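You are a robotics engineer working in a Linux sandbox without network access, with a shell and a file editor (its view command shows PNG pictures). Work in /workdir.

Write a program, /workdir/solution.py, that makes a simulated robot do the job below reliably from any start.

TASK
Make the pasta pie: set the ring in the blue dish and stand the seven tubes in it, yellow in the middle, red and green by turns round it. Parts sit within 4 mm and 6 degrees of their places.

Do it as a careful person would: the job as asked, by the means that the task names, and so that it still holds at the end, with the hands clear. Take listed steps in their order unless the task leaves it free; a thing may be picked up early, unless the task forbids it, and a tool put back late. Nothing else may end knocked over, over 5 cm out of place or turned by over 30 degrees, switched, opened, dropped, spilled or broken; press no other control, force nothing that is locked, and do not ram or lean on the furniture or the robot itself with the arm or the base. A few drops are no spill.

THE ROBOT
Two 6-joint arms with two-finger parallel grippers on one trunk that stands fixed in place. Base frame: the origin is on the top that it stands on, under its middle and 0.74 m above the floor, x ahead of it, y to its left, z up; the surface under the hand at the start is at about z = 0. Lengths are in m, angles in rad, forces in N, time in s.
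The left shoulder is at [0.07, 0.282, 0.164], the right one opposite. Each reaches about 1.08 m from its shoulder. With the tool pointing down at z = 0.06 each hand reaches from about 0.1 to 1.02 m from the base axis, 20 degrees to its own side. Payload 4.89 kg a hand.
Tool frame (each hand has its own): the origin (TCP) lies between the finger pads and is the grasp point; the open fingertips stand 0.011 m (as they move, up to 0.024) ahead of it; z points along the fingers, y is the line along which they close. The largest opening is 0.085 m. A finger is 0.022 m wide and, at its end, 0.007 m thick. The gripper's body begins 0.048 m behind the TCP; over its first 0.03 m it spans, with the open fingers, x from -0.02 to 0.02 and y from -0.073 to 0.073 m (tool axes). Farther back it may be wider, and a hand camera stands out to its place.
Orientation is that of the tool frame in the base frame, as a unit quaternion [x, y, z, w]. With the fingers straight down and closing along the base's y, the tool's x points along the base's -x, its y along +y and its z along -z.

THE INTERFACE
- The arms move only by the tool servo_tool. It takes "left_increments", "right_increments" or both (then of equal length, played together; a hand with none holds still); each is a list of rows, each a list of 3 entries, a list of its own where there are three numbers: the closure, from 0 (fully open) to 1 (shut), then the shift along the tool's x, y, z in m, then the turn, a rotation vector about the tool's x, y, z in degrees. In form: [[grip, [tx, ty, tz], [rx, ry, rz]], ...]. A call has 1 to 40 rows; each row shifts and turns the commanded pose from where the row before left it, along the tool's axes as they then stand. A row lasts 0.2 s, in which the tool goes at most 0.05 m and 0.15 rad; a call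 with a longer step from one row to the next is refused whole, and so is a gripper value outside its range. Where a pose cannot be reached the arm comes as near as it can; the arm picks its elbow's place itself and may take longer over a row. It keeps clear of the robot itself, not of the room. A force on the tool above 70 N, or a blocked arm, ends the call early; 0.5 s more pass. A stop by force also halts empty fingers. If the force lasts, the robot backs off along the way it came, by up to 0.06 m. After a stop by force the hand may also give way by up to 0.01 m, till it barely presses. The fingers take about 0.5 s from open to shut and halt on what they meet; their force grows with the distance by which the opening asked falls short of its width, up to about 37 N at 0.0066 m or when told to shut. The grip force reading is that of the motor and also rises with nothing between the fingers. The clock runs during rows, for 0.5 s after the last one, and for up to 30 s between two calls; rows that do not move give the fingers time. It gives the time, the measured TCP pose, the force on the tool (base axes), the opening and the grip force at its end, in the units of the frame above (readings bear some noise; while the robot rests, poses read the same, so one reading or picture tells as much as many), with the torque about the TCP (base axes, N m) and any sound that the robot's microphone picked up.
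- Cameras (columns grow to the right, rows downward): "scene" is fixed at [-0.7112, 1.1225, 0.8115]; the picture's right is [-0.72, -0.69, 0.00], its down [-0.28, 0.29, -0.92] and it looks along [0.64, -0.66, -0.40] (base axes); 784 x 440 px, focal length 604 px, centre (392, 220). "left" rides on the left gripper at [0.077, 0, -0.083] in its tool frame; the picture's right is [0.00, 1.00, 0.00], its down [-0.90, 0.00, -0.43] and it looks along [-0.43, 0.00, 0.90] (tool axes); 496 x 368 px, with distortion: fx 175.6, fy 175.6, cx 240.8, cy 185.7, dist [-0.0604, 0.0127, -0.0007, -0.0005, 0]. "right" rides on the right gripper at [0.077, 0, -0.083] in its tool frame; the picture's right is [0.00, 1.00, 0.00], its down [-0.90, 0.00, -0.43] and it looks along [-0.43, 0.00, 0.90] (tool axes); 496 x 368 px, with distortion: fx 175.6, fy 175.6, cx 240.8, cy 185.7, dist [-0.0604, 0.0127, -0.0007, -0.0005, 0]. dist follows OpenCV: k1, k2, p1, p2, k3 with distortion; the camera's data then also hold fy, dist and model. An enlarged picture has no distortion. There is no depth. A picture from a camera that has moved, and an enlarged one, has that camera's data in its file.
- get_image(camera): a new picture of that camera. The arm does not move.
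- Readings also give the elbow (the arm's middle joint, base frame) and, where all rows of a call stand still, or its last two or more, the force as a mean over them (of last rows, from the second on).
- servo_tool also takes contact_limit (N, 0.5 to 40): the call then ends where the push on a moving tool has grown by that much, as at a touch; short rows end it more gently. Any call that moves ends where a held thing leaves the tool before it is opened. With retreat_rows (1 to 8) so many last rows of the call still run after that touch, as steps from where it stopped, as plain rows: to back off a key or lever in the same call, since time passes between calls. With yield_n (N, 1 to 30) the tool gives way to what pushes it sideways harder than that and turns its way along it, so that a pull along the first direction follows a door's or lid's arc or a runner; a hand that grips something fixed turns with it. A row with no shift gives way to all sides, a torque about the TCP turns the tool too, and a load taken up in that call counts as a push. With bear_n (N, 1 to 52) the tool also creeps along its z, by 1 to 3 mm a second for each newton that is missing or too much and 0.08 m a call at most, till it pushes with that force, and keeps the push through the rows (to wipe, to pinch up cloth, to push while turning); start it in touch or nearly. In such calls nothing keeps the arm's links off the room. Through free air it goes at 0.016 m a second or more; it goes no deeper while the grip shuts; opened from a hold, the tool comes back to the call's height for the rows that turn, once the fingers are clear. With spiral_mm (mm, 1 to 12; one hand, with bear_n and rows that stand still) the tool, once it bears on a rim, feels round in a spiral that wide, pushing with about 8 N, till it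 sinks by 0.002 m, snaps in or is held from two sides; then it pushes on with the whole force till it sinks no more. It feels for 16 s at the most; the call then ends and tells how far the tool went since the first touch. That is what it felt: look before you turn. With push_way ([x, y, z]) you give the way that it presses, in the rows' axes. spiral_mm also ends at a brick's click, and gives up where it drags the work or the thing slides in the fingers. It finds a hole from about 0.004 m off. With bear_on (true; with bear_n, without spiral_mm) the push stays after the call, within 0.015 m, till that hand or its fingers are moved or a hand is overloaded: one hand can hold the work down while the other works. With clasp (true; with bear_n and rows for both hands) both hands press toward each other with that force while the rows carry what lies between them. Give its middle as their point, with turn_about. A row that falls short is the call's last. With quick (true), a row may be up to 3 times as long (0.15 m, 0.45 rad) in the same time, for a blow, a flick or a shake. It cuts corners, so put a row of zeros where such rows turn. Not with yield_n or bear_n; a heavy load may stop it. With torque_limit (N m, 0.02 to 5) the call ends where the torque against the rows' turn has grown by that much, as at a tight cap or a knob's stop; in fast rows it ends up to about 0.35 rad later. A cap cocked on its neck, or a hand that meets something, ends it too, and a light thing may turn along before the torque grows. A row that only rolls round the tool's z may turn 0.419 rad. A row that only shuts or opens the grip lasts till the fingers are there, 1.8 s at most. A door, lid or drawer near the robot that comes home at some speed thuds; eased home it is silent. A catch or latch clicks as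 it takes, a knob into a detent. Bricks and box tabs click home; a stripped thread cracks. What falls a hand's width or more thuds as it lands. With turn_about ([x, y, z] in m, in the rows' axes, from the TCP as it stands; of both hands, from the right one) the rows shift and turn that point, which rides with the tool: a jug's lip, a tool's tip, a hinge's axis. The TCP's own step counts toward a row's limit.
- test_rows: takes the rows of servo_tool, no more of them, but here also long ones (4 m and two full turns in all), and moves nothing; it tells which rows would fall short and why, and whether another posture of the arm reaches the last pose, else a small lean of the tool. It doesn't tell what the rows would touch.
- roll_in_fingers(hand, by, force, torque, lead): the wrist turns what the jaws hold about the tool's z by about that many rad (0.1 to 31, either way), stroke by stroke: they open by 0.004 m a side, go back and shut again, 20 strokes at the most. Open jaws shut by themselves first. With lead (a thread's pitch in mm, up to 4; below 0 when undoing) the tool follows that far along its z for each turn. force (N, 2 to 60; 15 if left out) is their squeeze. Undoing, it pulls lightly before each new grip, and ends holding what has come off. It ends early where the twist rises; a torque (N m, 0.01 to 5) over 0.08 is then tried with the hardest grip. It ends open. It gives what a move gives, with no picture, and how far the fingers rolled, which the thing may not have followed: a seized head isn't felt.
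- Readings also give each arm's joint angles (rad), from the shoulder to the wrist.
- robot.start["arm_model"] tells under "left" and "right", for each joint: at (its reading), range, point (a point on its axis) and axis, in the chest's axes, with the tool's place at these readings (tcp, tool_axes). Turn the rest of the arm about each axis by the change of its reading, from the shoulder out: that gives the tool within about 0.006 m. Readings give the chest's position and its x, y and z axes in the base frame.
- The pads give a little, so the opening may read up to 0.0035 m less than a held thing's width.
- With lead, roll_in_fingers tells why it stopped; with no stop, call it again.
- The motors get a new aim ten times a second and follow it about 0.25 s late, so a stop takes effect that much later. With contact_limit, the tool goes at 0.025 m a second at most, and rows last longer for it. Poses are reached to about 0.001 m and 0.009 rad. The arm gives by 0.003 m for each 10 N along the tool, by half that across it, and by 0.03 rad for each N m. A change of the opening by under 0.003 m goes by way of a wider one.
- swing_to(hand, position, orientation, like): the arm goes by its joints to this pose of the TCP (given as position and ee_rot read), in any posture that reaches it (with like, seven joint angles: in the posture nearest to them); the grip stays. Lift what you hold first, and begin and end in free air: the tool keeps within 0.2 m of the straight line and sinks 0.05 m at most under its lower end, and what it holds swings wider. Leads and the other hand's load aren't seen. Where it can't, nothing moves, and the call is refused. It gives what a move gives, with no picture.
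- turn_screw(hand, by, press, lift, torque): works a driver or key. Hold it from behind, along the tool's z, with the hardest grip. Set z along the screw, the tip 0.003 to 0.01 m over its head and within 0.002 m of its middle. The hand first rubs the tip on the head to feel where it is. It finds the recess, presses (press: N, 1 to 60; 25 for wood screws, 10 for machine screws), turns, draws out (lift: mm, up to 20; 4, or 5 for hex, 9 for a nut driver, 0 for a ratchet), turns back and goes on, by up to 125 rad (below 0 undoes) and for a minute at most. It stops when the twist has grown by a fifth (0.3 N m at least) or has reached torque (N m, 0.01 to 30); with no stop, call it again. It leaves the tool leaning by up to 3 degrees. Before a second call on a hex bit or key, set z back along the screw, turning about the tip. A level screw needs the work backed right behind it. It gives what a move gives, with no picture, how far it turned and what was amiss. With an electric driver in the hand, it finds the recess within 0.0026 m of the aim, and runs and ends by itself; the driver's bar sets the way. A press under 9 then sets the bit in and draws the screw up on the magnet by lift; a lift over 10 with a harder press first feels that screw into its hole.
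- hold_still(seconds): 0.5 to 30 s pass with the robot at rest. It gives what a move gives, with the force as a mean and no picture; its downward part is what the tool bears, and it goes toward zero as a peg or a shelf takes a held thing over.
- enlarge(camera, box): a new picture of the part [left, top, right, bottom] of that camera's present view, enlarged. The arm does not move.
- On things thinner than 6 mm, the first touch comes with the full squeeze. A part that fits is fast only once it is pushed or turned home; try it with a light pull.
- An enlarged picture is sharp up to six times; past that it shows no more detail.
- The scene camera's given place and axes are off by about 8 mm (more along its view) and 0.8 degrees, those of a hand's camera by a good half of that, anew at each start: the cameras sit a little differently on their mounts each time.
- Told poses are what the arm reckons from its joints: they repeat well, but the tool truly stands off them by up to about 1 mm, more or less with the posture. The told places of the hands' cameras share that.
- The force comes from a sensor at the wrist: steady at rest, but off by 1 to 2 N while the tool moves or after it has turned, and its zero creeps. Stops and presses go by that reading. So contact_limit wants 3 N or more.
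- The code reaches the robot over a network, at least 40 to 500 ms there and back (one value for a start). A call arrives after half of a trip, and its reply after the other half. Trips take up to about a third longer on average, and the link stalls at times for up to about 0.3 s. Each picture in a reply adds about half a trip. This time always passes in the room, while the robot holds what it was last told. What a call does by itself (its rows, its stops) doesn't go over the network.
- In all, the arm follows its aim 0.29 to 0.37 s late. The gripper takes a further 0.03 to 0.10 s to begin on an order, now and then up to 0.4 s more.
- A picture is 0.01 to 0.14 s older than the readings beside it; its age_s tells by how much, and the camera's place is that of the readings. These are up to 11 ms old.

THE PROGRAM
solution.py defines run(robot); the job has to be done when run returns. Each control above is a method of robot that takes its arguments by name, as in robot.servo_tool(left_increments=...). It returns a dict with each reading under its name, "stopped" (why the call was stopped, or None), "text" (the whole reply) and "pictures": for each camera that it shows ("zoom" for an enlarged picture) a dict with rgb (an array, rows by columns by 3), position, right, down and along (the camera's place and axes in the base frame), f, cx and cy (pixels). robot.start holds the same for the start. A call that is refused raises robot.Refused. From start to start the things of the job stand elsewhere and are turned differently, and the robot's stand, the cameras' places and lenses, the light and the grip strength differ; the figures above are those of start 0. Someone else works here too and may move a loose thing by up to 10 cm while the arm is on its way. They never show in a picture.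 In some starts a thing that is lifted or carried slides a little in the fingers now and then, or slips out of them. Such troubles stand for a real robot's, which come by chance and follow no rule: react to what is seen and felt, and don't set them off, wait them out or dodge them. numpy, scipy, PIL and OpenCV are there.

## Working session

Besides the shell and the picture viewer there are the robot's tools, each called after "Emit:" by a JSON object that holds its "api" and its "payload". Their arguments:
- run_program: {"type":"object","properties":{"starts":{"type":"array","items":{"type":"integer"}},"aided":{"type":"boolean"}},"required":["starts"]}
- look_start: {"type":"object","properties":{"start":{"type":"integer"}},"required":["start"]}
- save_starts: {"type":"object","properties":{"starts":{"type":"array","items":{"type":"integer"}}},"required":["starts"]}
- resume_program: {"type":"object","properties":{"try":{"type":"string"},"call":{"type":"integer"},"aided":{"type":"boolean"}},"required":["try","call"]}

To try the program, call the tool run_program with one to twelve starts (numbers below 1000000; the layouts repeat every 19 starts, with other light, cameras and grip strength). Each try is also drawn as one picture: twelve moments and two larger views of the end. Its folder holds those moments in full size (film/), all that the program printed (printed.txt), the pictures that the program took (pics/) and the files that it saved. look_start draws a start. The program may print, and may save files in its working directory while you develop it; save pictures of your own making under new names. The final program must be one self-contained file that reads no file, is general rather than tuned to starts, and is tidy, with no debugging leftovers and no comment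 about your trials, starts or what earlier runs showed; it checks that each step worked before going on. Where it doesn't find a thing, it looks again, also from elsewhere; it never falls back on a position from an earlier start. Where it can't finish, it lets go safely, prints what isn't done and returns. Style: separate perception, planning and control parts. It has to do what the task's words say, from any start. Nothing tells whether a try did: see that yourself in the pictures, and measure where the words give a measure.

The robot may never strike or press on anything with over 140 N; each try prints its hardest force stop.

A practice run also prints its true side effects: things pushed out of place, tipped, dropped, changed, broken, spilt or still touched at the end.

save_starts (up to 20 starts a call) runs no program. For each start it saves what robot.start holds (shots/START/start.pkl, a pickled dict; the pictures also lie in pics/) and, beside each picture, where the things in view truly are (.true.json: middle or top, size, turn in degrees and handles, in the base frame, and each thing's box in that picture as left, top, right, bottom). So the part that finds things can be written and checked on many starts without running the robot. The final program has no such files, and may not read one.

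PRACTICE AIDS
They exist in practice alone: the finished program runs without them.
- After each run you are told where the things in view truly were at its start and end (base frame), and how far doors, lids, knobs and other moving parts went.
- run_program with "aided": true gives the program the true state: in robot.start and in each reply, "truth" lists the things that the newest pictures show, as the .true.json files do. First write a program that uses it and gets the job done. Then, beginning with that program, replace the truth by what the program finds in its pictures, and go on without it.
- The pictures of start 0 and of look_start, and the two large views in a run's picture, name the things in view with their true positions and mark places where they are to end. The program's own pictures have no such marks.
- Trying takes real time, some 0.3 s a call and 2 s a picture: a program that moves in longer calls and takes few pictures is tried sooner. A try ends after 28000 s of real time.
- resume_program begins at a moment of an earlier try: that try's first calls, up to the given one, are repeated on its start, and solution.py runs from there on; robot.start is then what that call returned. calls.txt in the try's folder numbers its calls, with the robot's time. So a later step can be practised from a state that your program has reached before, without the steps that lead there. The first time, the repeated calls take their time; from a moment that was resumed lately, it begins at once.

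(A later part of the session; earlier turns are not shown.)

```bash
cd /workdir/dev; cat p1_perception.py | head -420
```

```text
# =============================================================================
# Perception
# =============================================================================

def ramp(values, low, high):
    return np.clip((values - low) / (high - low), 0.0, 1.0)


def mean_seen(values, axis=-1, least=1):
    """Mean that leaves out what was not seen, and falls off where under `least` values were."""
    return np.nansum(values, axis) / np.maximum(np.sum(~np.isnan(values), axis), least)


def colour_layers(rgb):
    """Per-pixel features: memberships of the colours, and channels for finding edges."""
    image = cv2.GaussianBlur(rgb.astype(np.float32), (0, 0), 0.8)
    red, green, blue = np.moveaxis(image, -1, 0)
    hue, saturation, value = np.moveaxis(cv2.cvtColor(image / 255, cv2.COLOR_RGB2HSV), -1, 0)
    hue = (hue + 60) % 360 - 60
    lit = ramp(value, 0.05, 0.1)

    def band(low, high):
        return ramp(hue, low - 2, low + 2) * ramp(hue, high + 2, high - 2) * lit

    return {"red": band(-4, 21) * ramp(saturation - 0.013 * np.maximum(hue, 5), 0.3, 0.39),
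            "yellow": band(32, 59) * ramp(saturation + 0.011 * np.minimum(hue, 48), 0.85, 0.92),
            "green": band(61, 140) * ramp(saturation, 0.18, 0.26),
            "blue": band(200, 250) * ramp(saturation, 0.25, 0.4),
            "pale": ramp(saturation, 0.28, 0.18) * ramp(value, 0.25, 0.4),
            "hue": hue, "saturation": saturation.copy(),
            "log red": np.log(red + 8), "log blue": np.log(blue + 8),
            "whiteness": blue - (red + green) / 4, "blue over red": blue - red}


class View:
    """A picture free of distortion. What it does not show reads as NaN."""

    def __init__(self, picture, mount):
        self.told_position = np.asarray(picture["position"], float)
        self.told_axes = np.array([picture["right"], picture["down"], picture["along"]], float)
        self.focal = picture["f"]
        self.middle = np.array([picture["cx"], picture["cy"]]) - 0.5
        self.layers = colour_layers(picture["rgb"])
        self.set_mount(mount)

    def set_mount(self, mount):
        """Apply how the camera sits off its told place: a shift and a turn in its own axes."""
        self.position = self.told_position + mount[:3] @ self.told_axes
        self.axes = turn(mount[3:]).T @ self.told_axes

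    def project(self, points):
        local = (points - self.position) @ self.axes.T
        return local[..., :2] / np.maximum(local[..., 2:], 1e-3) * self.focal + self.middle

    def on_plane(self, pixels, origin, normal=UP):
        """Where the rays of these pixels meet a plane."""
        rays = ((pixels - self.middle) / self.focal) @ self.axes[:2] + self.axes[2]
        return self.position + rays * ((origin - self.position) @ normal / (rays @ normal))[..., None]

    def pixel_size(self, point):
        return (point - self.position) @ self.axes[2] / self.focal

    def sample(self, layer, points):
        pixels = self.project(points)
        return map_coordinates(self.layers[layer], [pixels[..., 1], pixels[..., 0]], order=1, cval=np.nan)

    def without(self, solids, layers=None):
        """A copy in which the convex hulls of these sets of points count as not seen."""
        hidden = np.zeros(self.layers["red"].shape, np.uint8)
        for points in solids:
            if np.max((points - self.position) @ self.axes[2]) > 0.02:
                cv2.fillConvexPoly(hidden, cv2.convexHull(np.round(self.project(points)).astype(np.int32)), 1)
        view = copy.copy(self)
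        view.layers = {name: np.where(hidden, np.float32(np.nan), layer) if name in (layers or self.layers) else layer
                       for name, layer in self.layers.items()}
        return view

    def blobs(self, layer, height, least_area):
        """(area, middle) of each patch of a colour, taken to lie at this height."""
        _, _, stats, middles = cv2.connectedComponentsWithStats((self.layers[layer] > 0.5).astype(np.uint8))
        points = self.on_plane(middles[1:], UP * height)
        sizes = self.pixel_size(points)
        areas = stats[1:, cv2.CC_STAT_AREA] * sizes ** 2
        return [(area, point) for area, point, size in zip(areas, points, sizes) if area > least_area and size > 0]


def best_of(score, trials):
    values = np.concatenate([score(part) for part in np.array_split(trials, len(trials) // 2000 + 1)])
    return trials[np.argmax(values)], float(values.max())


def climb(score, start, spread, rounds=6):
    """Maximise a score over rows of parameters, by ever narrower clouds of trials."""
    clouds = np.random.default_rng(0).uniform(-1, 1, (rounds, 30 * np.count_nonzero(spread), len(start)))
    clouds[:, 0] = 0
    best, value = np.asarray(start, float), 0.0
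    for k, cloud in enumerate(clouds):
        best, value = best_of(score, best + cloud * spread * 0.08 ** (k / (rounds - 1)))
    return best, value


def laid_out(trials, points):
    """Points of a thing on the table, for each row of (x, y, yaw)."""
    points = np.asarray(points)
    ahead, aside = heading(trials[:, 2])[:, None], heading(trials[:, 2] + np.pi / 2)[:, None]
    return (trials * [1, 1, 0])[:, None] + points[:, :1] * ahead + points[:, 1:2] * aside + points[:, 2:] * UP


# --- Circles: the rims of the dish and of the ring, and the tubes' fillings ---

def circle_edge(view, layer, centre, axis, radius, reach, least_step, first=False):
    """Pixels near a circle where a layer falls most steeply on the way out; with `first`, to a new low."""
    size = view.pixel_size(centre)
    if size <= 0:
        return np.zeros((0, 2))
    spokes = heading(round_about(120)) @ tipped(axis).T
    reach = max(reach, 2.5 * size)
    radii = radius + np.arange(-reach, reach, size / 2)
    profile = view.sample(layer, centre + spokes[:, None] * radii[:, None])
    if first:
        profile = np.minimum.accumulate(profile, axis=1)
    fall = np.nan_to_num(-2 * gaussian_filter1d(profile, 1.5, axis=1, order=1, mode="nearest"))
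    peak = np.clip(fall.argmax(1), 1, len(radii) - 2)
    before, at, after = (fall[np.arange(len(peak)), peak + k] for k in (-1, 0, 1))
    finer = np.clip(0.5 * (before - after) / np.minimum(before - 2 * at + after, -1e-9), -1, 1)
    good = (at > least_step) & (at >= np.maximum(before, after)) & ~np.isnan(profile).any(1)
    return view.project(centre + spokes * (radii[peak] + finer * size / 2)[:, None])[good]


def off_circle(view, pixels, centre, radius, normal=UP):
    return np.linalg.norm(view.on_plane(pixels, centre, normal) - centre, axis=-1) - radius


def robust_fit(misfit, start, scale):
    return least_squares(lambda x: misfit(x) / scale, start, loss="cauchy", x_scale=1e-3, max_nfev=40).x


def fit_dish(views, guess, calibrate=False):
    """Fit the rim of the dish. Returns its foot, the camera's mount and the share of the rim that fits.

    With `calibrate`, the views come from one camera in several poses and its mount is fitted too.
    """
    def off_rim(x):
        for view in views if calibrate else ():
            view.set_mount(x[2:])
        return [off_circle(view, pixels, np.r_[x[:2], DISH_HEIGHT], DISH_RADIUS) for view, pixels in zip(views, edges)]

    start = np.r_[guess[:2], np.zeros(6 if calibrate else 0)]
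    x = start
    for reach in (0.02, 0.008, 0.003, 0.0015) if calibrate else (0.007, 0.003, 0.0015):
        edges = [circle_edge(view, "blue over red", np.r_[x[:2], DISH_HEIGHT], UP, DISH_RADIUS, reach, 2.5)
                 for view in views]
        x = robust_fit(lambda v: np.concatenate(off_rim(v) + [0.01 * (v - start)]), x, reach / 6)
    shares = [np.sum(np.abs(off) < 0.0005) / 120 for off in off_rim(x)]
    return np.r_[x[:2], 0.0], x[2:], min(shares)


def fit_filling(views, guess, shifts=np.eye(3), turns=np.zeros((0, 3))):
    """Shift and turn a guess of a tube, along and about these axes, until its filling fits the views.

    Returns the tube and the share of the filling's edge that fits.
    """
    def unpack(x):
        return guess.top + x[:len(shifts)] @ shifts, turn(x[len(shifts):] @ turns) @ guess.axis

    def off_edge(x):
        """The filling lies below the pasta's lip, which hides its near side."""
        top, axis = unpack(x)
        return np.concatenate([np.maximum(*(off_circle(view, pixels, top - axis * depth, FILLING_RADIUS, axis)
                                            for depth in (LIP_DEPTH, FILLING_DEPTH)))
                               for view, pixels in zip(views, edges)])

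    x = np.zeros(len(shifts) + len(turns))
    for reach in (0.005, 0.003, 0.002, 0.0015):
        edges = [circle_edge(view, "whiteness", *unpack(x), FILLING_RADIUS - reach / 3, reach, 1, first=True)
                 for view in views]
        hold = np.repeat([1e4 * reach ** 2, reach], [len(shifts), len(turns)])
        x = robust_fit(lambda v: np.r_[off_edge(v), hold * v], x, reach / 3)
    top, axis = unpack(x)
    share = np.sum(np.abs(off_edge(x)) < 0.0006) / (120 * len(views))
    return Tube(guess.colour, top - axis * TUBE_LENGTH / 2, axis), share


def fit_held_tube(view, guess, tool):
    """A tube between the fingers, where it may have slid or, more rarely, swung; None if it is not seen."""
    slid, share = fit_filling([view], guess)
    swung, swung_share = fit_filling([view], slid, turns=tool[None, :3, 1])
    if swung_share > share + 0.03:
        slid, share = swung, swung_share
    return slid if share > 0.6 else None


def rim_colour(views, top):
    """The colour of the pasta round a filling, or None."""
    rim = top + heading(round_about(36)) * (TUBE_RADIUS + FILLING_RADIUS) / 2
    hue, saturation = (np.nanmedian([view.sample(layer, rim) for view in views]) for layer in ("hue", "saturation"))
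    if saturation < 0.2 or not -10 < hue < 150:
        return None
    return "red" if hue < 33 else "yellow" if hue < 66 else "green"


def white_discs(view, near, reach, height):
    """Places at this height round which the view turns from white to coloured at a filling's radius."""
    offsets, spokes = np.arange(-reach, reach, 0.0015), heading(round_about(16))
    spots = lattice(near[0] + offsets, near[1] + offsets, [height])
    inner, outer = (view.sample("whiteness", spots[:, None] + spokes * radius) for radius in (0.0105, 0.014))
    scores = np.nan_to_num(ramp((inner - outer) / (np.abs(inner) + 10), 0.1, 0.5)).mean(1)
    while scores.max() > 0.7:
        spot = spots[np.argmax(scores)]
        scores[level_gap(spots, spot) < 0.015] = 0
        yield spot


def find_standing(views, scene, near, reach):
    """The standing tubes that close views show near a point, placed exactly by their fillings."""
    tubes = []
    for view in views:
        for spot in white_discs(view, near, reach + 0.005, TUBE_LENGTH + 0.006):
            if any(level_gap(spot, tube.centre) < 0.018 for tube in tubes):
                continue
            tube, share = fit_filling([view], Tube("", spot - UP * TUBE_LENGTH / 2))
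            tube.colour = rim_colour([view], tube.top) if share > 0.7 else None
            if tube.colour is None or level_gap(tube.top, near) > reach:
                continue
            floors = np.array([DISH_FLOOR] if in_the_dish(scene, tube.top) else [0.0, 2 * BOARD_HALF[2]])
            drop = min(tube.top[2] - TUBE_LENGTH - floors, key=abs)
            if abs(drop) < 0.004:
                tube.centre += view.on_plane(view.project(tube.top), tube.top - UP * drop) - tube.top
                tube, _ = fit_filling(views, tube, np.eye(3)[:2])
            tubes.append(tube)
    return tubes


def ring_edge(view, top, axis, reach):
    """Pixels near a circle where a thin grey band, the ring's rim, runs along it."""
    spokes = heading(round_about(120)) @ tipped(axis).T
    radii = RING_RADIUS + np.arange(-reach, reach, 0.00015)

    def shade(offset):
        points = top + spokes[:, None] * (radii + offset * RING_WALL)[:, None]
        red, blue = view.sample("log red", points), view.sample("log blue", points)
        return np.array([(blue + red) / 2, 3 * (blue - red)])

    inside, inner, outer, outside = map(shade, (-0.7, -0.3, 0.3, 0.7))
    sides = np.sqrt([np.hypot(*(inner - inside)), np.hypot(*(outer - outside))])
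    coloured = np.abs(inner[1] - outer[1]) + np.maximum(np.abs(inner[1] + outer[1]) - 1.5, 0)
    band = np.nan_to_num((sides.min(0) + sides.mean(0)) / 2 - 0.4 * coloured)
    return view.project(top + spokes * radii[band.argmax(1)][:, None])[band.max(1) > 0.4]


def fit_rim(views, guess, reach, freedoms, frame=None):
    """Move a guess of the ring until its rim fits these close views; None if it never does.

    `freedoms` tells which of the three shifts and three turns of a frame (that of its top, if none) are allowed.
    """
    def unpack(x):
        motion = np.asarray(freedoms) * x
        return Ring(frame @ make_pose(motion[:3], turn(motion[3:] / RING_RADIUS)) @ np.linalg.inv(frame) @ guess.pose)

    def off_rim(x):
        ring = unpack(x)
        return np.concatenate([off_circle(view, pixels, ring.top, RING_RADIUS, ring.axis)
                               for view, pixels in zip(views, edges)])

    frame = make_pose(guess.top) if frame is None else frame
    x = np.zeros(6)
    for span, hold in ((reach, 0.5), (reach / 2, 0.25), (0.003, 0.08), (0.002, 0.02), (0.0015, 0.02)):
        edges = [ring_edge(view, unpack(x).top, unpack(x).axis, span) for view in views]
        x = robust_fit(lambda v: np.r_[off_rim(v), np.repeat(hold * v[2:], 16)], x, span / 4)
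    fitting = np.sum(np.abs(off_rim(x)) < 0.0007)
    return unpack(x) if fitting >= max(0.6 * len(off_rim(x)), 35 * len(views)) else None


def blue_share(views, ring):
    """How much of this ring's wall, where it is seen from the side, shows the blue of the dish."""
    spokes = heading(round_about(60)) @ ring.pose[:3, :3].T
    wall, blue = ring.top - ring.axis * 0.009 + spokes * RING_RADIUS, []
    for view in views:
        breadth = np.abs((unit(view.position - wall) * spokes).sum(1))
        blue.append(view.sample("blue", wall[breadth > 0.5 * breadth.max()]))
    return mean_seen(np.hstack(blue))


def fit_ring(views, guess, reach, floor):
    """The ring near this guess, where it most likely lies flat on a floor of this height; None if it is not there."""
    ring = fit_rim(views, guess, reach, (1, 1, 1, 1, 1, 0))
    if ring is None or blue_share(views, ring) > 0.12:
        return None
    if abs(ring.pose[2, 3] - floor) < 0.003 and ring.axis[2] > np.cos(3.5 * DEG):
        ring = fit_rim(views, Ring(make_pose(np.r_[ring.top[:2], floor])), 0.003, (1, 1, 0, 0, 0, 0)) or ring
    bearing = clasp_bearing(views, make_pose(ring.top, ring.pose[:3, :3]))
    return Ring(ring.pose @ make_pose(np.zeros(3), turn(UP * bearing)))


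def clasp_bearing(views, rim):
    """Where the bright top of the clasp stands out from a rim of this pose."""
    def outline(inset):
        x, y = CLASP_HALF[:2] - inset
        edge = np.vstack([lattice([-0.002, 0.001, 0.004], [-y, y], [0]), lattice([x], [-0.007, 0, 0.007], [0])])
        return place(rim, laid_out(lattice([0], [0], bearings), edge + [CLASP_REACH, 0.0, 0.0]))

    def brightness(inset):
        return np.hstack([view.sample("log red", outline(inset)) + view.sample("log blue", outline(inset))
                          for view in views])

    bearings = round_about(720)
    rises = [brightness(inset) - brightness(-inset) for inset in (0.0007, 0.002)]
    return bearings[np.argmax(sum(mean_seen(np.sign(rise) * np.sqrt(np.abs(rise)), least=6) for rise in rises))]


# --- Things on the table ------------------------------------------------------

def find_table(views, dish):
    """The middle of the table: level with the dish, and midway between the edges where the warm wood ends."""
    def warmth(offset):
        points = lattice(middles + offset, np.arange(0.2, 0.5, 0.02), [0.0])[:, [1, 0, 2]].reshape(len(middles), -1, 3)
        return np.array([view.sample("log red", points) - view.sample("log blue", points) for view in views])

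    middles = np.arange(-0.2, 0.2, 0.005)
    edges = sum(mean_seen(warmth(side * (TABLE_HALF[1] - step)) - warmth(side * (TABLE_HALF[1] + step)), axis=(0, 2))
                for side in (-1, 1) for step in (0.005, 0.02))
    return np.array([dish[0], middles[np.argmax(edges)], 0.0])


def bright_outline(views, inside, outside):
    """A score for how much brighter than its surround a flat thing is, all along its edge."""
    def score(trials):
        inner, outer = laid_out(trials, inside), laid_out(trials, outside)
        steps_up = [np.clip(2 * (view.sample("log blue", inner) - view.sample("log blue", outer)), -1, 1)
                    for view in views]
        return mean_seen(np.array(steps_up), axis=0).mean(-1)
    return score


def leaflet_point(across, along):
    """A point of the sheet, from the middle of its foot; x runs to the back."""
    across, along = np.broadcast_arrays(across, along)
    return np.stack([along * np.sin(LEAFLET_LEAN), across, along * np.cos(LEAFLET_LEAN)], -1)


def find_leaflet(views):
    def outline(inset):
        half, along = LEAFLET_WIDTH / 2, np.linspace(0.02, 0.14, 4)
        return np.vstack([leaflet_point(np.linspace(0.01 - half, half - 0.01, 16), inset),
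                          leaflet_point(half - inset, along), leaflet_point(inset - half, along)])

    trials = lattice(np.arange(0.25, 0.72, 0.015), np.arange(-0.3, 0.31, 0.025), np.arange(-28, 29, 4) * DEG)
    rough, _ = best_of(bright_outline(views, outline(0.012), outline(-0.025)), trials)
    (x, y, yaw), value = climb(bright_outline(views, outline(0.005), outline(-0.008)), rough, [0.02, 0.03, 4 * DEG], 8)
    return make_pose([x, y, 0.0], turn(yaw * UP)) if value > 0.45 else None


def clear_of_leaflet(points, leaflet, margin):
    if leaflet is None:
        return np.ones(np.shape(points)[:-1], bool)
    local = within(leaflet, points * [1, 1, 0])
    return (local[..., 0] < -margin) | (np.abs(local[..., 1]) > LEAFLET_WIDTH / 2 + margin)


def without_leaflet(views, leaflet):
    if leaflet is None:
        return views
    sheet = leaflet_point(np.array([-0.5, 0.5, 0.5, -0.5]) * LEAFLET_WIDTH, np.array([0.01, 0.01, 0.3, 0.3]))
    return [view.without([place(leaflet, sheet)]) for view in views]


def table_points(scene, step, margin):
    """A grid over the table, clear of the leaflet and of the robot's feet."""
    points = scene.table + lattice(*(np.arange(margin - half, half - margin, step) for half in TABLE_HALF), [0.0])
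    feet = np.array([[0.0, 0.0], [0.06, 0.42], [0.06, -0.42]])
    free = level_gap(points[:, None], feet).min(1) > 0.04 + margin
    return points[free & clear_of_leaflet(points, scene.leaflet, margin)]


def find_dish(views):
    spokes = heading(round_about(24))
    rim, beyond = spokes * (DISH_RADIUS - 0.004) + UP * DISH_HEIGHT, spokes * (DISH_RADIUS + 0.008) + UP * DISH_HEIGHT

    def score(trials):
        return mean_seen(np.hstack([view.sample("blue", laid_out(trials, rim))
                                    - view.sample("blue", laid_out(trials, beyond)) for view in views]), least=24)

    rough, _ = best_of(score, lattice(np.arange(0.08, 0.65, 0.008), np.arange(-0.5, 0.5, 0.008), [0.0]))
    foot, value = climb(score, rough, [0.008, 0.008, 0.0])
    return foot if value > 0.3 else None


def find_boards(views, scene):
    def outline(inset):
        (x, y), shares = BOARD_HALF[:2] - inset, np.linspace(-0.75, 0.75, 4)
        top = [2 * BOARD_HALF[2]]
        return np.vstack([lattice([-x, x], shares * BOARD_HALF[1], top), lattice(shares * BOARD_HALF[0], [-y, y], top)])

    spots = table_points(scene, 0.012, 0.04)
    patches = spots[:, None] + lattice([-0.03, 0, 0.03], [-0.03, 0, 0.03], [2 * BOARD_HALF[2]])
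    spots = spots[mean_seen(np.hstack([view.sample("pale", patches) for view in views])) > 0.2]
    boards = []
    while len(spots) and len(boards) < 2:
        trials = np.vstack([spots + UP * yaw for yaw in np.arange(0, 90, 10) * DEG])
        rough, _ = best_of(bright_outline(views, outline(0.012), outline(-0.012)), trials)
        fine = bright_outline(views, outline(0.003), outline(-0.003))
        (x, y, yaw), value = max((climb(fine, rough + UP * quarter, [0.015, 0.015, 12 * DEG], 8)
                                  for quarter in (0, np.pi / 2)), key=lambda fit: fit[1])
        if value < 0.5:
            break
        boards.append(make_pose([x, y, BOARD_HALF[2]], turn(yaw * UP)))
        spots = spots[level_gap(spots, [x, y]) > 0.11]
    return boards


def find_ring(views, scene):
    """Rough pose of the ring outside the dish, from its dark wall; its clasp is left open."""
    spokes = heading(round_about(24))
    wall = spokes * RING_RADIUS + UP * RING_HEIGHT / 2

    def score(trials):
        points, darker = laid_out(trials, wall), []
        for view in views:
            sight = view.position - points
            beside = spokes * (0.007 + np.abs((sight * spokes).sum(-1) / sight[..., 2]) * RING_HEIGHT / 2)[..., None]
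```

```bash
cd /workdir/dev; sed -n 420,600p p1_perception.py
```

```text
            beside = spokes * (0.007 + np.abs((sight * spokes).sum(-1) / sight[..., 2]) * RING_HEIGHT / 2)[..., None]
            around = np.minimum(view.sample("log red", points + beside), view.sample("log red", points - beside))
            darker.append(np.clip(2 * (around - view.sample("log red", points)), -0.5, 1))
        return mean_seen(np.array(darker), axis=0).mean(-1)

    spots = table_points(scene, 0.007, 0.04)
    rough, _ = best_of(score, spots[level_gap(spots, scene.dish) > 0.03])
    foot, value = climb(score, rough, [0.007, 0.007, 0.0])
    return Ring(make_pose(foot)) if value > 0.2 else None


# --- Tubes --------------------------------------------------------------------

def tube_samples():
    """Sample points of a tube as seen by a camera: its side, rim, filling and surround.

    Their coordinates run toward the camera, across the tube, along it, and along its picture.
    """
    def arc(angles, radius, along, outward=0.0):
        return [(radius * np.cos(a), (radius + outward) * np.sin(a), along, -outward * np.cos(a)) for a in angles]

    half, lengthwise = TUBE_LENGTH / 2, np.linspace(-0.0205, 0.0205, 5)
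    front = np.arcsin(np.linspace(-0.84, 0.84, 5))
    side = sum((arc(front, TUBE_RADIUS, along) for along in lengthwise), [])
    rim = arc(round_about(8), (TUBE_RADIUS + FILLING_RADIUS) / 2, half)
    filling = arc(round_about(8), FILLING_RADIUS - 0.003, half)
    surround = (arc(front, TUBE_RADIUS, -half, 0.0025) + arc(front + np.pi, TUBE_RADIUS, half, 0.0025)
                + sum((arc([-np.pi / 2, np.pi / 2], TUBE_RADIUS, along, 0.0025) for along in lengthwise), []))
    return [np.array(part) for part in (side, rim, filling, surround)]


TUBE_SAMPLES = tube_samples()


def tube_axes(trials):
    return heading(trials[..., 3]) * np.sin(trials[..., 4:5]) + UP * np.cos(trials[..., 4:5])


def tube_score(views, colour):
    """A score for rows of (x, y, z, bearing, tilt): the overlap of such a tube with its colour."""
    def score(trials):
        centres, axes = trials[:, :3], tube_axes(trials)
        shared, joint = 0.0, 0.25
        for view in views:
            sight = unit(view.position - centres)
            end_on = (sight * axes).sum(-1)
            along = axes * np.where(end_on < 0, -1, 1)[:, None]
            across = unit(np.cross(along, sight))
            frames = np.stack([np.cross(across, along), across, along, np.cross(sight, across)], 1)
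            side, rim, filling, surround = (centres[:, None] + part @ frames for part in TUBE_SAMPLES)
            for points, area in ((side, np.sqrt(np.maximum(1 - end_on ** 2, 0))), (rim, 0.14 * np.abs(end_on))):
                coloured = view.sample(colour, points)
                shared = shared + area * np.nan_to_num(coloured).mean(-1)
                joint = joint + area * (~np.isnan(coloured)).mean(-1)
            wrong = view.sample(colour, filling) + 0.5 * (1 - view.sample("pale", filling)) * np.abs(axes[:, 2:])
            joint = joint + 0.35 * np.abs(end_on) * np.nan_to_num(wrong).mean(-1)
            joint = joint + 0.5 * np.nan_to_num(view.sample(colour, surround)).mean(-1)
        return shared / joint
    return score


def fit_tube(views, colour, near):
    """The tube that best explains a patch of colour, and its score."""
    around = near + lattice([-0.03, 0, 0.03], [-0.03, 0, 0.03], [0])
    views = [view for view in views if not np.isnan(view.sample("pale", around)).all()]
    if not views:
        return None, 0.0
    score, offsets, fits = tube_score(views, colour), np.arange(-0.03, 0.031, 0.006), []
    for floor in (0.0, 2 * BOARD_HALF[2]):
        for height, bearings, tilt in ((TUBE_LENGTH / 2, [0], 0), (TUBE_RADIUS, round_about(6) / 2, np.pi / 2)):
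            rough, _ = best_of(score, lattice(near[0] + offsets, near[1] + offsets, [floor + height], bearings, [tilt]))
            fits.append(climb(score, rough, [0.006, 0.006, 0, tilt / 4, 0], 5))
    best, value = max(fits, key=lambda fit: fit[1])
    return Tube(colour, best[:3], tube_axes(best)), value


def find_tubes(views, scene, wanted, known=()):
    """Tubes outside the dish, other than the known ones, that lie where `wanted` holds; the surest first."""
    sauce = scene.dish + heading(round_about(24)) * DISH_RADIUS + UP * DISH_FLOOR
    taken = [*scene.in_dish, *known]
    views = [view.without([sauce], ["red"]).without([tube.surface(0.004) for tube in taken], COLOURS) for view in views]
    found = []
    for colour in COLOURS:
        tried = []
        for _ in range(10):
            patches = [(area, point) for view in views for area, point in view.blobs(colour, 0.022, 1.5e-4)
                       if wanted(point) and all(level_gap(point, other) > 0.015 for other in tried)]
            if not patches:
                break
            point = max(patches, key=lambda patch: patch[0])[1]
            tube, value = fit_tube(views, colour, point)
            if (value > 0.33 and not in_the_dish(scene, tube.centre)
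                    and all(np.linalg.norm(tube.centre - other.centre) > 0.024 for other in taken)):
                found.append((value, tube))
                taken.append(tube)
                views = [view.without([tube.surface(0.003)], COLOURS) for view in views]
            else:
                tried.append(point)
    return [tube for _, tube in sorted(found, key=lambda entry: -entry[0])]


# --- Keeping the scene up to date ---------------------------------------------

def in_the_dish(scene, point):
    return level_gap(point, scene.dish) < DISH_BORE


def read_table(views, scene, tubes):
    """Read the scene, all but the contents of the dish, from wide views. Returns whether everything was found."""
    scene.leaflet = find_leaflet(views)
    views = without_leaflet(views, scene.leaflet)
    dish = find_dish(views)
    if dish is None:
        return False
    if scene.table is None:
        scene.table = find_table(views, dish)
    if scene.dish is None or level_gap(dish, scene.dish) > 0.006:
        move_dish(scene, dish)
    if not tubes:
        return True
    scene.boards = find_boards(views, scene)
    if scene.ring is None or level_gap(scene.ring.centre, scene.dish) > 0.02:
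        scene.ring = find_ring(views, scene)
    scene.loose = find_tubes(views, scene, lambda point: (np.abs(point - scene.table)[:2] < TABLE_HALF + 0.02).all())
    return scene.ring is not None and len(scene.loose + scene.in_dish) >= len(RECIPE)


def read_near(views, scene, near, reach=0.075):
    """Read the loose tubes round a point anew from close views. Returns whether all were where they had been."""
    views = without_leaflet(views, scene.leaflet)
    seen = [tube for tube in find_standing(views, scene, near, reach + 0.03) if not in_the_dish(scene, tube.centre)]
    farther = [tube for tube in scene.loose if level_gap(tube.centre, near) > reach]
    seen += find_tubes(views, scene, lambda point: level_gap(point, near) < reach, seen + farther)

    def has_match(tube, others):
        return any(other.colour == tube.colour and level_gap(other.centre, tube.centre) < 0.02 for other in others)

    def in_sight(tube):
        return any(np.isnan(view.sample("pale", tube.surface())).mean() < 0.25 for view in views)

    before = scene.loose
    scene.loose = seen + [tube for tube in before
                          if not has_match(tube, seen) and (tube in farther or not in_sight(tube))]
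    return len(before) == len(scene.loose) and all(has_match(tube, before) for tube in seen)


def ring_round(views, scene, tubes):
    """The ring in the dish, where these tubes stand in it and hide a part of it."""
    tops = [tube.top + lattice([0], [0], [-0.014, 0])[:, None] + heading(round_about(12)) * 0.016 for tube in tubes]
    bare = [view.without([top.reshape(-1, 3) for top in tops]) for view in views]
    return fit_rim(bare, scene.ring, 0.004, (1, 1, 0, 0, 0, 0))


def read_pie(views, scene):
    """Read what the dish holds from close views."""
    was_in = scene.ring is not None and in_the_dish(scene, scene.ring.centre)
    scene.in_dish = find_standing(views, scene, scene.dish, DISH_BORE)
    if was_in and scene.in_dish:
        scene.ring = ring_round(views, scene, scene.in_dish) or scene.ring
    elif (ring := fit_ring(views, Ring(make_pose(scene.dish + UP * DISH_FLOOR)), 0.006, DISH_FLOOR)) or was_in:
        scene.ring = ring


def move_dish(scene, foot):
    if scene.dish is not None:
        shift = make_pose(foot - scene.dish)
        scene.in_dish = [tube.moved(shift) for tube in scene.in_dish]
        if scene.ring and level_gap(scene.ring.centre, scene.dish) < 0.02:
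            scene.ring = Ring(shift @ scene.ring.pose)
    scene.dish = foot


def forget(scene, thing):
    scene.loose, scene.in_dish = ([tube for tube in tubes if tube is not thing] for tubes in (scene.loose, scene.in_dish))
    if thing is scene.ring:
        scene.ring = None
```

```bash
cd /workdir/dev; cat p2_planning.py
```

```text
# =============================================================================
# Planning
# =============================================================================

SAFE_HEIGHT = 0.36  # of the TCP: above the leaflet
HOVER_HEIGHT = 0.135  # of the TCP: what it carries passes over all that stands on the table
TUBE_BITE, RING_BITE = 0.011, 0.017  # how far the fingertips reach below a thing's top
RELEASE_OPENING = 0.0345
NO_LOAD = np.zeros((0, 3))


class Arm:
    """Where an arm's links lie for given poses of its tool, with the elbow up."""

    def __init__(self, model, chest):
        points, axes = np.array(model["point"]) + chest, np.array(model["axis"])
        self.foot = points[0]
        self.knuckle_length = abs((points[6] - points[5]) @ axes[5])
        wrist = points[5] + axes[5] * ((points[6] - points[5]) @ axes[5])
        self.tool_length = np.linalg.norm(model["tcp"] + chest - wrist)
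        self.offset = (wrist - self.foot) @ axes[1]
        self.upper, self.fore = (np.linalg.norm(np.cross(points[b] - points[a], axes[1])) for a, b in ((1, 3), (3, 4)))
        self.most_roll = model["range"][6][1] - 8 * DEG

    def wrist(self, positions, fingers):
        """The wrist's place, the bearing of the arm's plane and the tool's x at no roll (not yet of unit length)."""
        wrist = positions - fingers * self.tool_length
        x, y, _ = (wrist - self.foot).T
        bearing = np.arctan2(y, x) - np.arcsin(np.clip(self.offset / np.hypot(x, y), -1, 1))
        return wrist, bearing, np.cross(heading(bearing + np.pi / 2), fingers)

    def roll(self, poses):
        _, _, unrolled = self.wrist(poses[:, :3, 3], poses[:, :3, 2])
        return np.arctan2(-(unrolled * poses[:, :3, 1]).sum(1), (unrolled * poses[:, :3, 0]).sum(1))

    def links(self, poses):
        """The links as (one end, other end, radius), and how awkward each posture is (inf: out of reach)."""
        positions, fingers = poses[:, :3, 3], poses[:, :3, 2]
        wrist, bearing, unrolled = self.wrist(positions, fingers)
        ahead, aside = heading(bearing), heading(bearing + np.pi / 2) * self.offset
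        knuckle = wrist + unit(unrolled) * self.knuckle_length
        out, up = ((knuckle - self.foot) * ahead).sum(1), (knuckle - self.foot)[:, 2]
        span = np.hypot(out, up)
        rise = np.arctan2(up, out) + np.arccos(
            np.clip((self.upper ** 2 + span ** 2 - self.fore ** 2) / (2 * self.upper * span), -1, 1))
        elbow = self.foot + self.upper * (ahead * np.cos(rise)[:, None] + UP * np.sin(rise)[:, None])
        links = [(self.foot + 0.3 * aside, self.foot + 1.1 * aside, 0.062),
                 (self.foot + aside, elbow + aside, 0.052),
                 (elbow, elbow + 1.1 * aside, 0.062),
                 (elbow, knuckle - aside, 0.045),
                 (knuckle - aside, knuckle, 0.045),
                 (knuckle + unit(unrolled) * 0.015, wrist, 0.045),
                 (wrist - fingers * 0.015, positions - fingers * 0.115, 0.042)]
        bend, roll = np.linalg.norm(unrolled, axis=1), np.abs(self.roll(poses))
        awkward = (ramp(span, 0.4, 0.15) + ramp(span, 0.55, 0.85) + ramp(bend, 0.7, 0.3) + ramp(out, 0.2, 0.0)
                   + ramp(-np.sign(self.foot[1]) * positions[:, 1], 0.12, 0.35) + 0.03 * roll ** 2)
        possible = ((span > 0.15) & (span < 0.97 * (self.upper + self.fore)) & (bend > 0.3) & (roll < self.most_roll)
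                    & (level_gap(wrist, self.foot) > abs(self.offset) + 0.025) & (np.abs(bearing) < 110 * DEG))
        return links, np.where(possible, awkward, np.inf)

    def sweep(self, start, goal, vias=()):
        """Poses from start to goal past these points, with the wrist rolling evenly within its range."""
        corners = np.array([start[:3, 3], *vias, goal[:3, 3]])
        along = np.r_[0.0, np.cumsum(np.linalg.norm(np.diff(corners, axis=0), axis=1) + 1e-9)]
        first, last = self.roll(np.array([start, goal]))
        swing = abs(last - first) + 1.5 * np.linalg.norm(goal[:3, 2] - start[:3, 2])
        shares = np.linspace(0, 1, int(max(along[-1] / 0.035, swing / 0.1)) + 2)[1:]
        positions = np.stack([np.interp(shares * along[-1], along, column) for column in corners.T], -1)
        fingers = unit(start[:3, 2] + shares[:, None] * (goal[:3, 2] - start[:3, 2]))
        unrolled = unit(self.wrist(positions, fingers)[2])
        return [make_pose(position, np.c_[x, np.cross(z, x), z] @ turn(UP * roll))
                for position, x, z, roll in zip(positions, unrolled, fingers, first + shares * (last - first))]


@dataclass
class Solid:
    """A box of these half sizes; with a radius, a round wall of this half thickness and half height."""
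    pose: np.ndarray
    half: tuple
    radius: float = None

    def distance(self, points):
        local = within(self.pose, points)
        if self.radius is not None:
            local = np.stack([np.hypot(local[..., 0], local[..., 1]) - self.radius, local[..., 2]], -1)
        beyond = np.abs(local) - self.half
        return np.linalg.norm(np.maximum(beyond, 0), axis=-1) + np.minimum(beyond.max(-1), 0)


def rod(a, b, radius):
    a, b = np.asarray(a, float), np.asarray(b, float)
    return Solid(make_pose((a + b) / 2, tipped(unit(b - a))), (radius, np.linalg.norm(b - a) / 2), 0.0)


def low_solids(scene, but=None):
    """The things on the table."""
    solids = [Solid(board, BOARD_HALF) for board in scene.boards]
    solids += [Solid(tube.pose, (TUBE_RADIUS, TUBE_LENGTH / 2), 0.0)
               for tube in scene.loose + scene.in_dish if tube is not but]
    if scene.dish is not None:
        solids += [rod(scene.dish, scene.dish + UP * DISH_FLOOR, DISH_RADIUS),
                   Solid(make_pose(scene.dish), ((DISH_RADIUS - DISH_BORE) / 2, DISH_HEIGHT),
                         (DISH_RADIUS + DISH_BORE) / 2)]
    if scene.ring not in (None, but):
        pose = scene.ring.pose
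        solids += [Solid(pose @ make_pose(UP * RING_HEIGHT / 2), (RING_WALL / 2, RING_HEIGHT / 2), RING_RADIUS),
                   Solid(pose @ make_pose([CLASP_REACH, 0.0, RING_HEIGHT - CLASP_HALF[2]]), CLASP_HALF)]
    return solids


def tall_solids(scene, arms):
    """The robot's mast and feet, the walls at the table's far and right edges, and the leaflet."""
    solids = [rod([0, 0, 0], [0, 0, 0.06], 0.048), rod([0, 0, 0], [0, 0, 1.2], 0.022),
              Solid(make_pose([-0.015, 0.0, 0.08]), (0.078, 0.025, 0.03))]
    solids += [rod(arm.foot * [1, 1, 0], arm.foot + UP * 0.07, 0.07) for arm in arms]
    if scene.table is not None:
        solids += [Solid(make_pose(scene.table + [TABLE_HALF[0] + 1.02, 0.0, 0.0]), (1, 3, 3)),
                   Solid(make_pose(scene.table - [0.0, TABLE_HALF[1] + 1, 0.0]), (3, 1, 3))]
    if scene.leaflet is not None:
        ridge = leaflet_point(0.0, LEAFLET_LENGTH + 0.01)
        for foot in (np.zeros(3), np.array([LEAFLET_DEPTH, 0.0, 0.0])):
            solids.append(Solid(scene.leaflet @ make_pose((foot + ridge) / 2, tipped(unit(ridge - foot))),
                                (0.005, LEAFLET_WIDTH / 2 + 0.008, np.linalg.norm(ridge - foot) / 2)))
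    return solids


def hand_cloud(opening):
    """Points all over the gripper, and the margin that each is to keep."""
    def filled(box, step):
        return lattice(*(np.linspace(low, high, int((high - low) / step) + 2) for low, high in box))

    boxes, tip = hand_boxes(opening), fingertip(opening)
    points = np.vstack([filled(box, 0.018) for box in boxes]
                       + [filled((x, y, (tip, tip)), 0.004) for x, y, z in boxes if z[1] == tip])
    points = np.unique(points, axis=0)
    return points, np.interp(points[:, 2], [-0.05, -0.01], [0.005, 0.0])


def beads(links, count=7):
    """Spheres along links: their middles (pose by sphere) and their radii."""
    shares = np.linspace(0, 1, count)[:, None]
    middles = np.concatenate([a[:, None] + shares * (b - a)[:, None] for a, b, _ in links], axis=1)
    return middles, np.repeat([radius for _, _, radius in links], count)


def rest_pose(scene, arm, spot):
    """Where an idle arm waits so as to leave room above the dish and above this spot."""
    side = np.sign(arm.foot[1])
    places = [scene.table[:2] + [0.3, 0.57 if side > 0 else -0.33], [0.5, 0.3 * side], [0.5, 0.2 * side]]
    poses = np.array([make_pose([*xy, SAFE_HEIGHT], pointing_down()) for xy in places])
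    middles, radii = beads(arm.links(poses)[0])
    room = [np.hypot(level_gap(middles, point), np.maximum(middles[..., 2] - 0.42, 0)) - radii
            for point in (spot, scene.dish)]
    return poses[np.argmax(np.minimum(np.min(room, axis=(0, 2)), 0.13))]


def hover_over(pose):
    return shifted(pose, UP * max(HOVER_HEIGHT - pose[2, 3], 0.05))


@dataclass
class Visit:
    """A pose of the tool among the things on the table, reached straight from above."""
    pose: np.ndarray
    opening: float
    cost: float = 0.0
    rest_pitch: float = 0.0  # of a grasp: the tool's pitch when the thing is set down
    width: float = 2 * TUBE_RADIUS  # of a grasp: what the fingers are to find
    route: list = None  # to the pose above it


class Planner:
    """Finds clear ways for one arm, while the other one keeps its pose."""

    def __init__(self, scene, arm, other_arm, other_pose, but=None):
        self.scene, self.arm = scene, arm
        self.low, self.tall = low_solids(scene, but), tall_solids(scene, [arm, other_arm])
        for (a,), (b,), radius in other_arm.links(other_pose[None])[0]:
            beyond = unit(b - a) * radius * 0.8
            self.tall.append(rod(a - beyond, b + beyond, radius))
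        self.tall.append(rod(place(other_pose, UP * -0.12), place(other_pose, UP * 0.02), 0.095))

    def clearance(self, poses, opening, load=NO_LOAD):
        """For each pose, the least gap that the arm, the hand and its load keep (-inf: out of reach)."""
        poses = np.asarray(poses)
        gaps = np.full(len(poses), -np.inf)
        possible = np.isfinite(self.arm.links(poses)[1])
        poses = poses[possible]
        links, _ = self.arm.links(poses)
        cloud, margins = hand_cloud(opening)
        hand = np.vstack([cloud, load]) @ poses[:, :3, :3].transpose(0, 2, 1) + poses[:, None, :3, 3]
        (inner, inner_radii), (outer, outer_radii) = beads(links[:2]), beads(links[2:])
        points, margins = np.hstack([hand, outer]), np.r_[margins, np.zeros(len(load)), outer_radii + 0.012]
        distances = np.min([points[..., 2]] + [solid.distance(points) for solid in self.tall], axis=0)
        low = points[..., 2] - margins < 0.11
        distances[low] = np.min([distances[low]] + [solid.distance(points[low]) for solid in self.low], axis=0)
        wrist, wrist_radii = beads(links[4:] + [(links[-1][1], poses[:, :3, 3], 0.04)], 4)
        own = np.linalg.norm(inner[:, :, None] - wrist[:, None], axis=-1) - inner_radii[:, None] - wrist_radii
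        gaps[possible] = np.minimum((distances - margins).min(1, initial=1), own.min((1, 2), initial=1) - 0.01)
        return gaps

    def routes(self, start, goal, opening, load=NO_LOAD):
        """Ways through free air from start to goal, as lists of poses, the most direct first."""
        a, b = start[:3, 3], goal[:3, 3]
        level, high = max(a[2], b[2]), max(a[2], b[2], SAFE_HEIGHT)
        detours = ([], [[*a[:2], level], [*b[:2], level]], [[0.3, (a[1] + b[1]) / 4, level]],
                   [[0.3, a[1] / 2, level], [0.3, b[1] / 2, min(a[2], b[2])]], [[*a[:2], high], [*b[:2], high]],
                   [[0.3, a[1] / 2, a[2]], [0.3, b[1] / 2, b[2]]])
        at_start, at_goal = self.clearance([start, goal], opening, load)
        least = max(min(0.003, at_start, at_goal) - 0.002, -0.02)
        for vias in detours:
            poses = self.arm.sweep(start, goal, vias)
            if self.clearance(poses, opening, load)[0 if np.isfinite(at_start) else 3:].min(initial=at_goal) >= least:
                yield poses

    def visits(self, start, wishes, load=NO_LOAD):
        """Those of the wished visits that can be made from the start, best first, with their routes."""
        poses, openings = np.array([wish.pose for wish in wishes]), np.array([wish.opening for wish in wishes])
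        gaps = np.zeros(len(wishes))
        for opening in set(openings):
            gaps[openings == opening] = self.clearance(poses[openings == opening], opening)
        costs = np.interp(gaps, [-0.002, 0.001, 0.004, 0.015], [8, 2, 0.3, 0]) + [wish.cost for wish in wishes]
        costs += self.arm.links(poses.reshape(-1, 4, 4))[1]
        for k in np.argsort(costs):
            if gaps[k] < -0.002:
                continue
            hover = hover_over(poses[k])
            descent = self.clearance(steps(poses[k], hover, 0.008, 1), openings[k])
            if descent.min() < min(gaps[k], 0.003) - 0.001 or self.clearance([hover], FULL_OPENING, load)[0] < 0:
                continue
            for route in itertools.islice(self.routes(start, hover, openings[k] if len(load) else FULL_OPENING, load), 2):
                yield replace(wishes[k], cost=costs[k], route=route)

    def set_downs(self, start, load, pitch):
        """Visits that set the load down on a free spot of the table, where it can be taken from above."""
        spots = table_points(self.scene, 0.035, 0.06)
        spots = spots[spots[:, 0] > 0.18 + 0.2 * np.abs(spots[:, 1])]
        room = np.min([solid.distance(spots + UP * 0.005) for solid in self.low + self.tall], axis=0)
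        above = np.array([make_pose(spot + UP * 0.06, pointing_down()) for spot in spots])
        reach = np.ptp(load @ pointing_down(0.0, pitch).T, axis=0)[:2].max() / 2
        costs = (level_gap(spots, start[:3, 3]) + level_gap(spots, self.scene.dish) + self.arm.links(above)[1]
                 + 0.5 * ramp(room - reach, 0.06, 0.02) + np.where(room - reach > 0.02, 0, np.inf))
        wishes = []
        for k, yaw in itertools.product(np.argsort(costs)[:min(40, np.isfinite(costs).sum())], round_about(12)):
            axes = pointing_down(yaw, pitch)
            turned = load @ axes.T
            foot = np.r_[turned.mean(0)[:2], turned[:, 2].min()]
            wishes.append(Visit(make_pose(spots[k] - foot, axes), 0.064, costs[k]))
        return self.visits(start, wishes, load)

    def pick_ups(self, start, thing, misses):
        """Visits that grasp a thing such that it can be set down again; those like earlier misses come last."""
        grasps, dead_ends = ring_grasps(thing) if isinstance(thing, Ring) else tube_grasps(thing), set()
        for grasp, miss in itertools.product(grasps, misses):
            if level_gap(grasp.pose[:3, 3], miss[:3, 3]) < 0.1:
                grasp.cost += 0.5 + (np.sum(grasp.pose[:3, :3] * miss[:3, :3]) > 1 + 2 * np.cos(40 * DEG))
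        for grasp in self.visits(start, grasps):
            if grasp.rest_pitch in dead_ends:
                continue
            load = within(grasp.pose, thing.surface())
            if grasp.rest_pitch == 0 or next(self.set_downs(grasp.route[-1], load, grasp.rest_pitch), None):
                yield grasp
            else:
                dead_ends.add(grasp.rest_pitch)


def grasp_at(tip, axes, width):
    """The tool's pose that brings the fingertips to this point, once they have closed."""
    return make_pose(tip - axes[:, 2] * fingertip(width), axes)


def ring_grasps(ring):
    """Grasps of the ring's wall, clear of its clasp; best those that reach the dish with little roll."""
    grasps = []
    for bearing, side, opening in itertools.product(np.arange(45, 316, 15) * DEG, (-1, 1), (0.03, 0.016)):
        yaw = bearing + side * np.pi / 2
        tip = place(ring.pose, heading(bearing) * RING_RADIUS + UP * (RING_HEIGHT - RING_BITE))
        cost = 0.2 * wrapped(CLASP_BEARING + yaw) ** 2 + (opening < 0.03)
        grasps.append(Visit(grasp_at(tip, ring.pose[:3, :3] @ pointing_down(yaw), RING_WALL), opening, cost,
                            width=RING_WALL))
    return grasps


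def tube_grasps(tube):
    """Grasps of a tube: from its end at best, else aslant to stand it up, else square on to move it."""
    grasps = []
    pitches = np.array([0, 20, 35, 45, 55, 65, 90, -20, -35, -45, -55, -65, -90]) * DEG
    for end, spin, pitch in itertools.product((tube, replace(tube, axis=-tube.axis)), round_about(24), pitches):
        axes = end.pose[:3, :3] @ pointing_down(spin, pitch)
        lean, slant = np.arccos(np.clip(-axes[2, 2], -1, 1)), abs(np.sin(pitch))
        if lean > 56 * DEG or abs(axes[2, 1]) > 0.55:
            continue
        cost = lean ** 2 + 2 * abs(axes[2, 1])
        for play, bite, tight in ((0.02, 0.008, 0.0), (0.009, 0.008, 0.5), (0.005, 0.004, 1.5)):
            width = 2 * TUBE_RADIUS
            if slant < 0.99:
                tip = end.top - end.axis * (TUBE_BITE + 0.005 * slant) + axes[:, 2] * bite * slant
                grasps.append(Visit(grasp_at(tip, axes, width), width + play,
                                    cost + tight + 3 * (slant > 0) + 0.6 * pitch ** 2, pitch))
                continue
            for turned, width in ((axes, width), (axes @ turn(UP * np.pi / 2), TUBE_LENGTH)):
                grasps.append(Visit(grasp_at(tube.centre + axes[:, 2] * bite, turned, width), width + play,
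                                    cost + tight + 7.5, width=width))
    return grasps


# --- The pie ------------------------------------------------------------------

def ring_is_seated(scene):
    ring = scene.ring
    return (ring is not None and level_gap(ring.centre, scene.dish) < 0.003 and ring.axis[2] > np.cos(3 * DEG)
            and abs(ring.pose[2, 3] - DISH_FLOOR) < 0.0025)


def ring_is_set(scene):
    leeway = 6 * DEG if scene.in_dish else 3 * DEG
    return ring_is_seated(scene) and abs(wrapped(scene.ring.bearing - CLASP_BEARING)) < leeway


def slots(scene):
    """The colour and the centre of each tube of the pie, midway between those that the dish and the ring give."""
    middle = np.r_[(scene.ring.centre + scene.dish)[:2] / 2, DISH_FLOOR + TUBE_LENGTH / 2]
    clasp = CLASP_BEARING + wrapped(scene.ring.bearing - CLASP_BEARING) / 2
    return [(colour, middle if bearing is None else middle + TUBE_PITCH * heading(clasp + bearing * DEG))
            for colour, bearing in RECIPE]


def fills(tube, slot, leeway):
    colour, centre = slot
    return tube.colour == colour and tube.upright and np.linalg.norm(tube.centre - centre) < leeway


def unfilled_slots(scene):
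    return [number for number, slot in enumerate(slots(scene))
            if not any(fills(tube, slot, TOLERANCE) for tube in scene.in_dish)]


def empty_slots(scene):
    return [number for number, (_, centre) in enumerate(slots(scene))
            if all(level_gap(tube.surface(), centre).min() > 0.009 < level_gap(tube.centre, centre)
                   for tube in scene.in_dish)]


def strays(scene):
    """The tubes in the dish that are not well within a place of theirs."""
    places = slots(scene) if ring_is_seated(scene) else []
    return [tube for tube in scene.in_dish if not any(fills(tube, slot, 0.75 * TOLERANCE) for slot in places)]


def undone(scene):
    """What the pie still lacks, in words."""
    if not ring_is_set(scene):
        return ["the ring is not set in the dish"]
    return [f"a {RECIPE[number][0]} tube is not in its place" for number in unfilled_slots(scene)]


def way_into(scene, centre):
    """For the slot with this centre: where a tube passes the tops of the others, then the ring's rim, then stands."""
    offsets = np.arange(-0.005, 0.00501, 0.0001)
    spots = centre + lattice(offsets, offsets, [0.0])
    off = level_gap(spots, centre)
    to_ring = RING_RADIUS - RING_WALL / 2 - TUBE_RADIUS - level_gap(spots, scene.ring.centre)
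    to_tubes = np.min([off + 1] + [level_gap(spots, tube.centre) - 2 * TUBE_RADIUS for tube in scene.in_dish], axis=0)
    merits = (np.minimum(to_tubes, 0.0025) - 0.05 * off,
              np.minimum(np.minimum(to_ring, 3 * to_tubes + 0.0015), 0.002) - 0.05 * off,
              np.minimum(np.minimum(to_ring, to_tubes), 0.0004) - 0.2 * off - (off > 0.0015))
    return [spots[np.argmax(merit)] for merit in merits]


def holding_upright(held, centre, yaw):
    """The tool's pose that holds a tube, given in the tool's frame, upright at this centre."""
    axes = pointing_down(yaw)
    axes = tipped(axes @ held.axis).T @ axes
    return make_pose(centre - axes @ held.centre, axes)


def insertions(held, seat, yaws):
    """Visits that stand a tube on its seat or, where the fingers have no room, let it slide the last bit."""
    wishes = []
    for yaw in yaws:
        pose = holding_upright(held, seat, yaw)
        lowest = place(pose, hand_cloud(RELEASE_OPENING)[0])[:, 2].min()
        lift = max(DISH_FLOOR + TUBE_LENGTH + 0.0015 - lowest, 0.0)
        wishes += [Visit(pose, RELEASE_OPENING), Visit(shifted(pose, UP * lift), RELEASE_OPENING, 1.5)]
    return wishes
```

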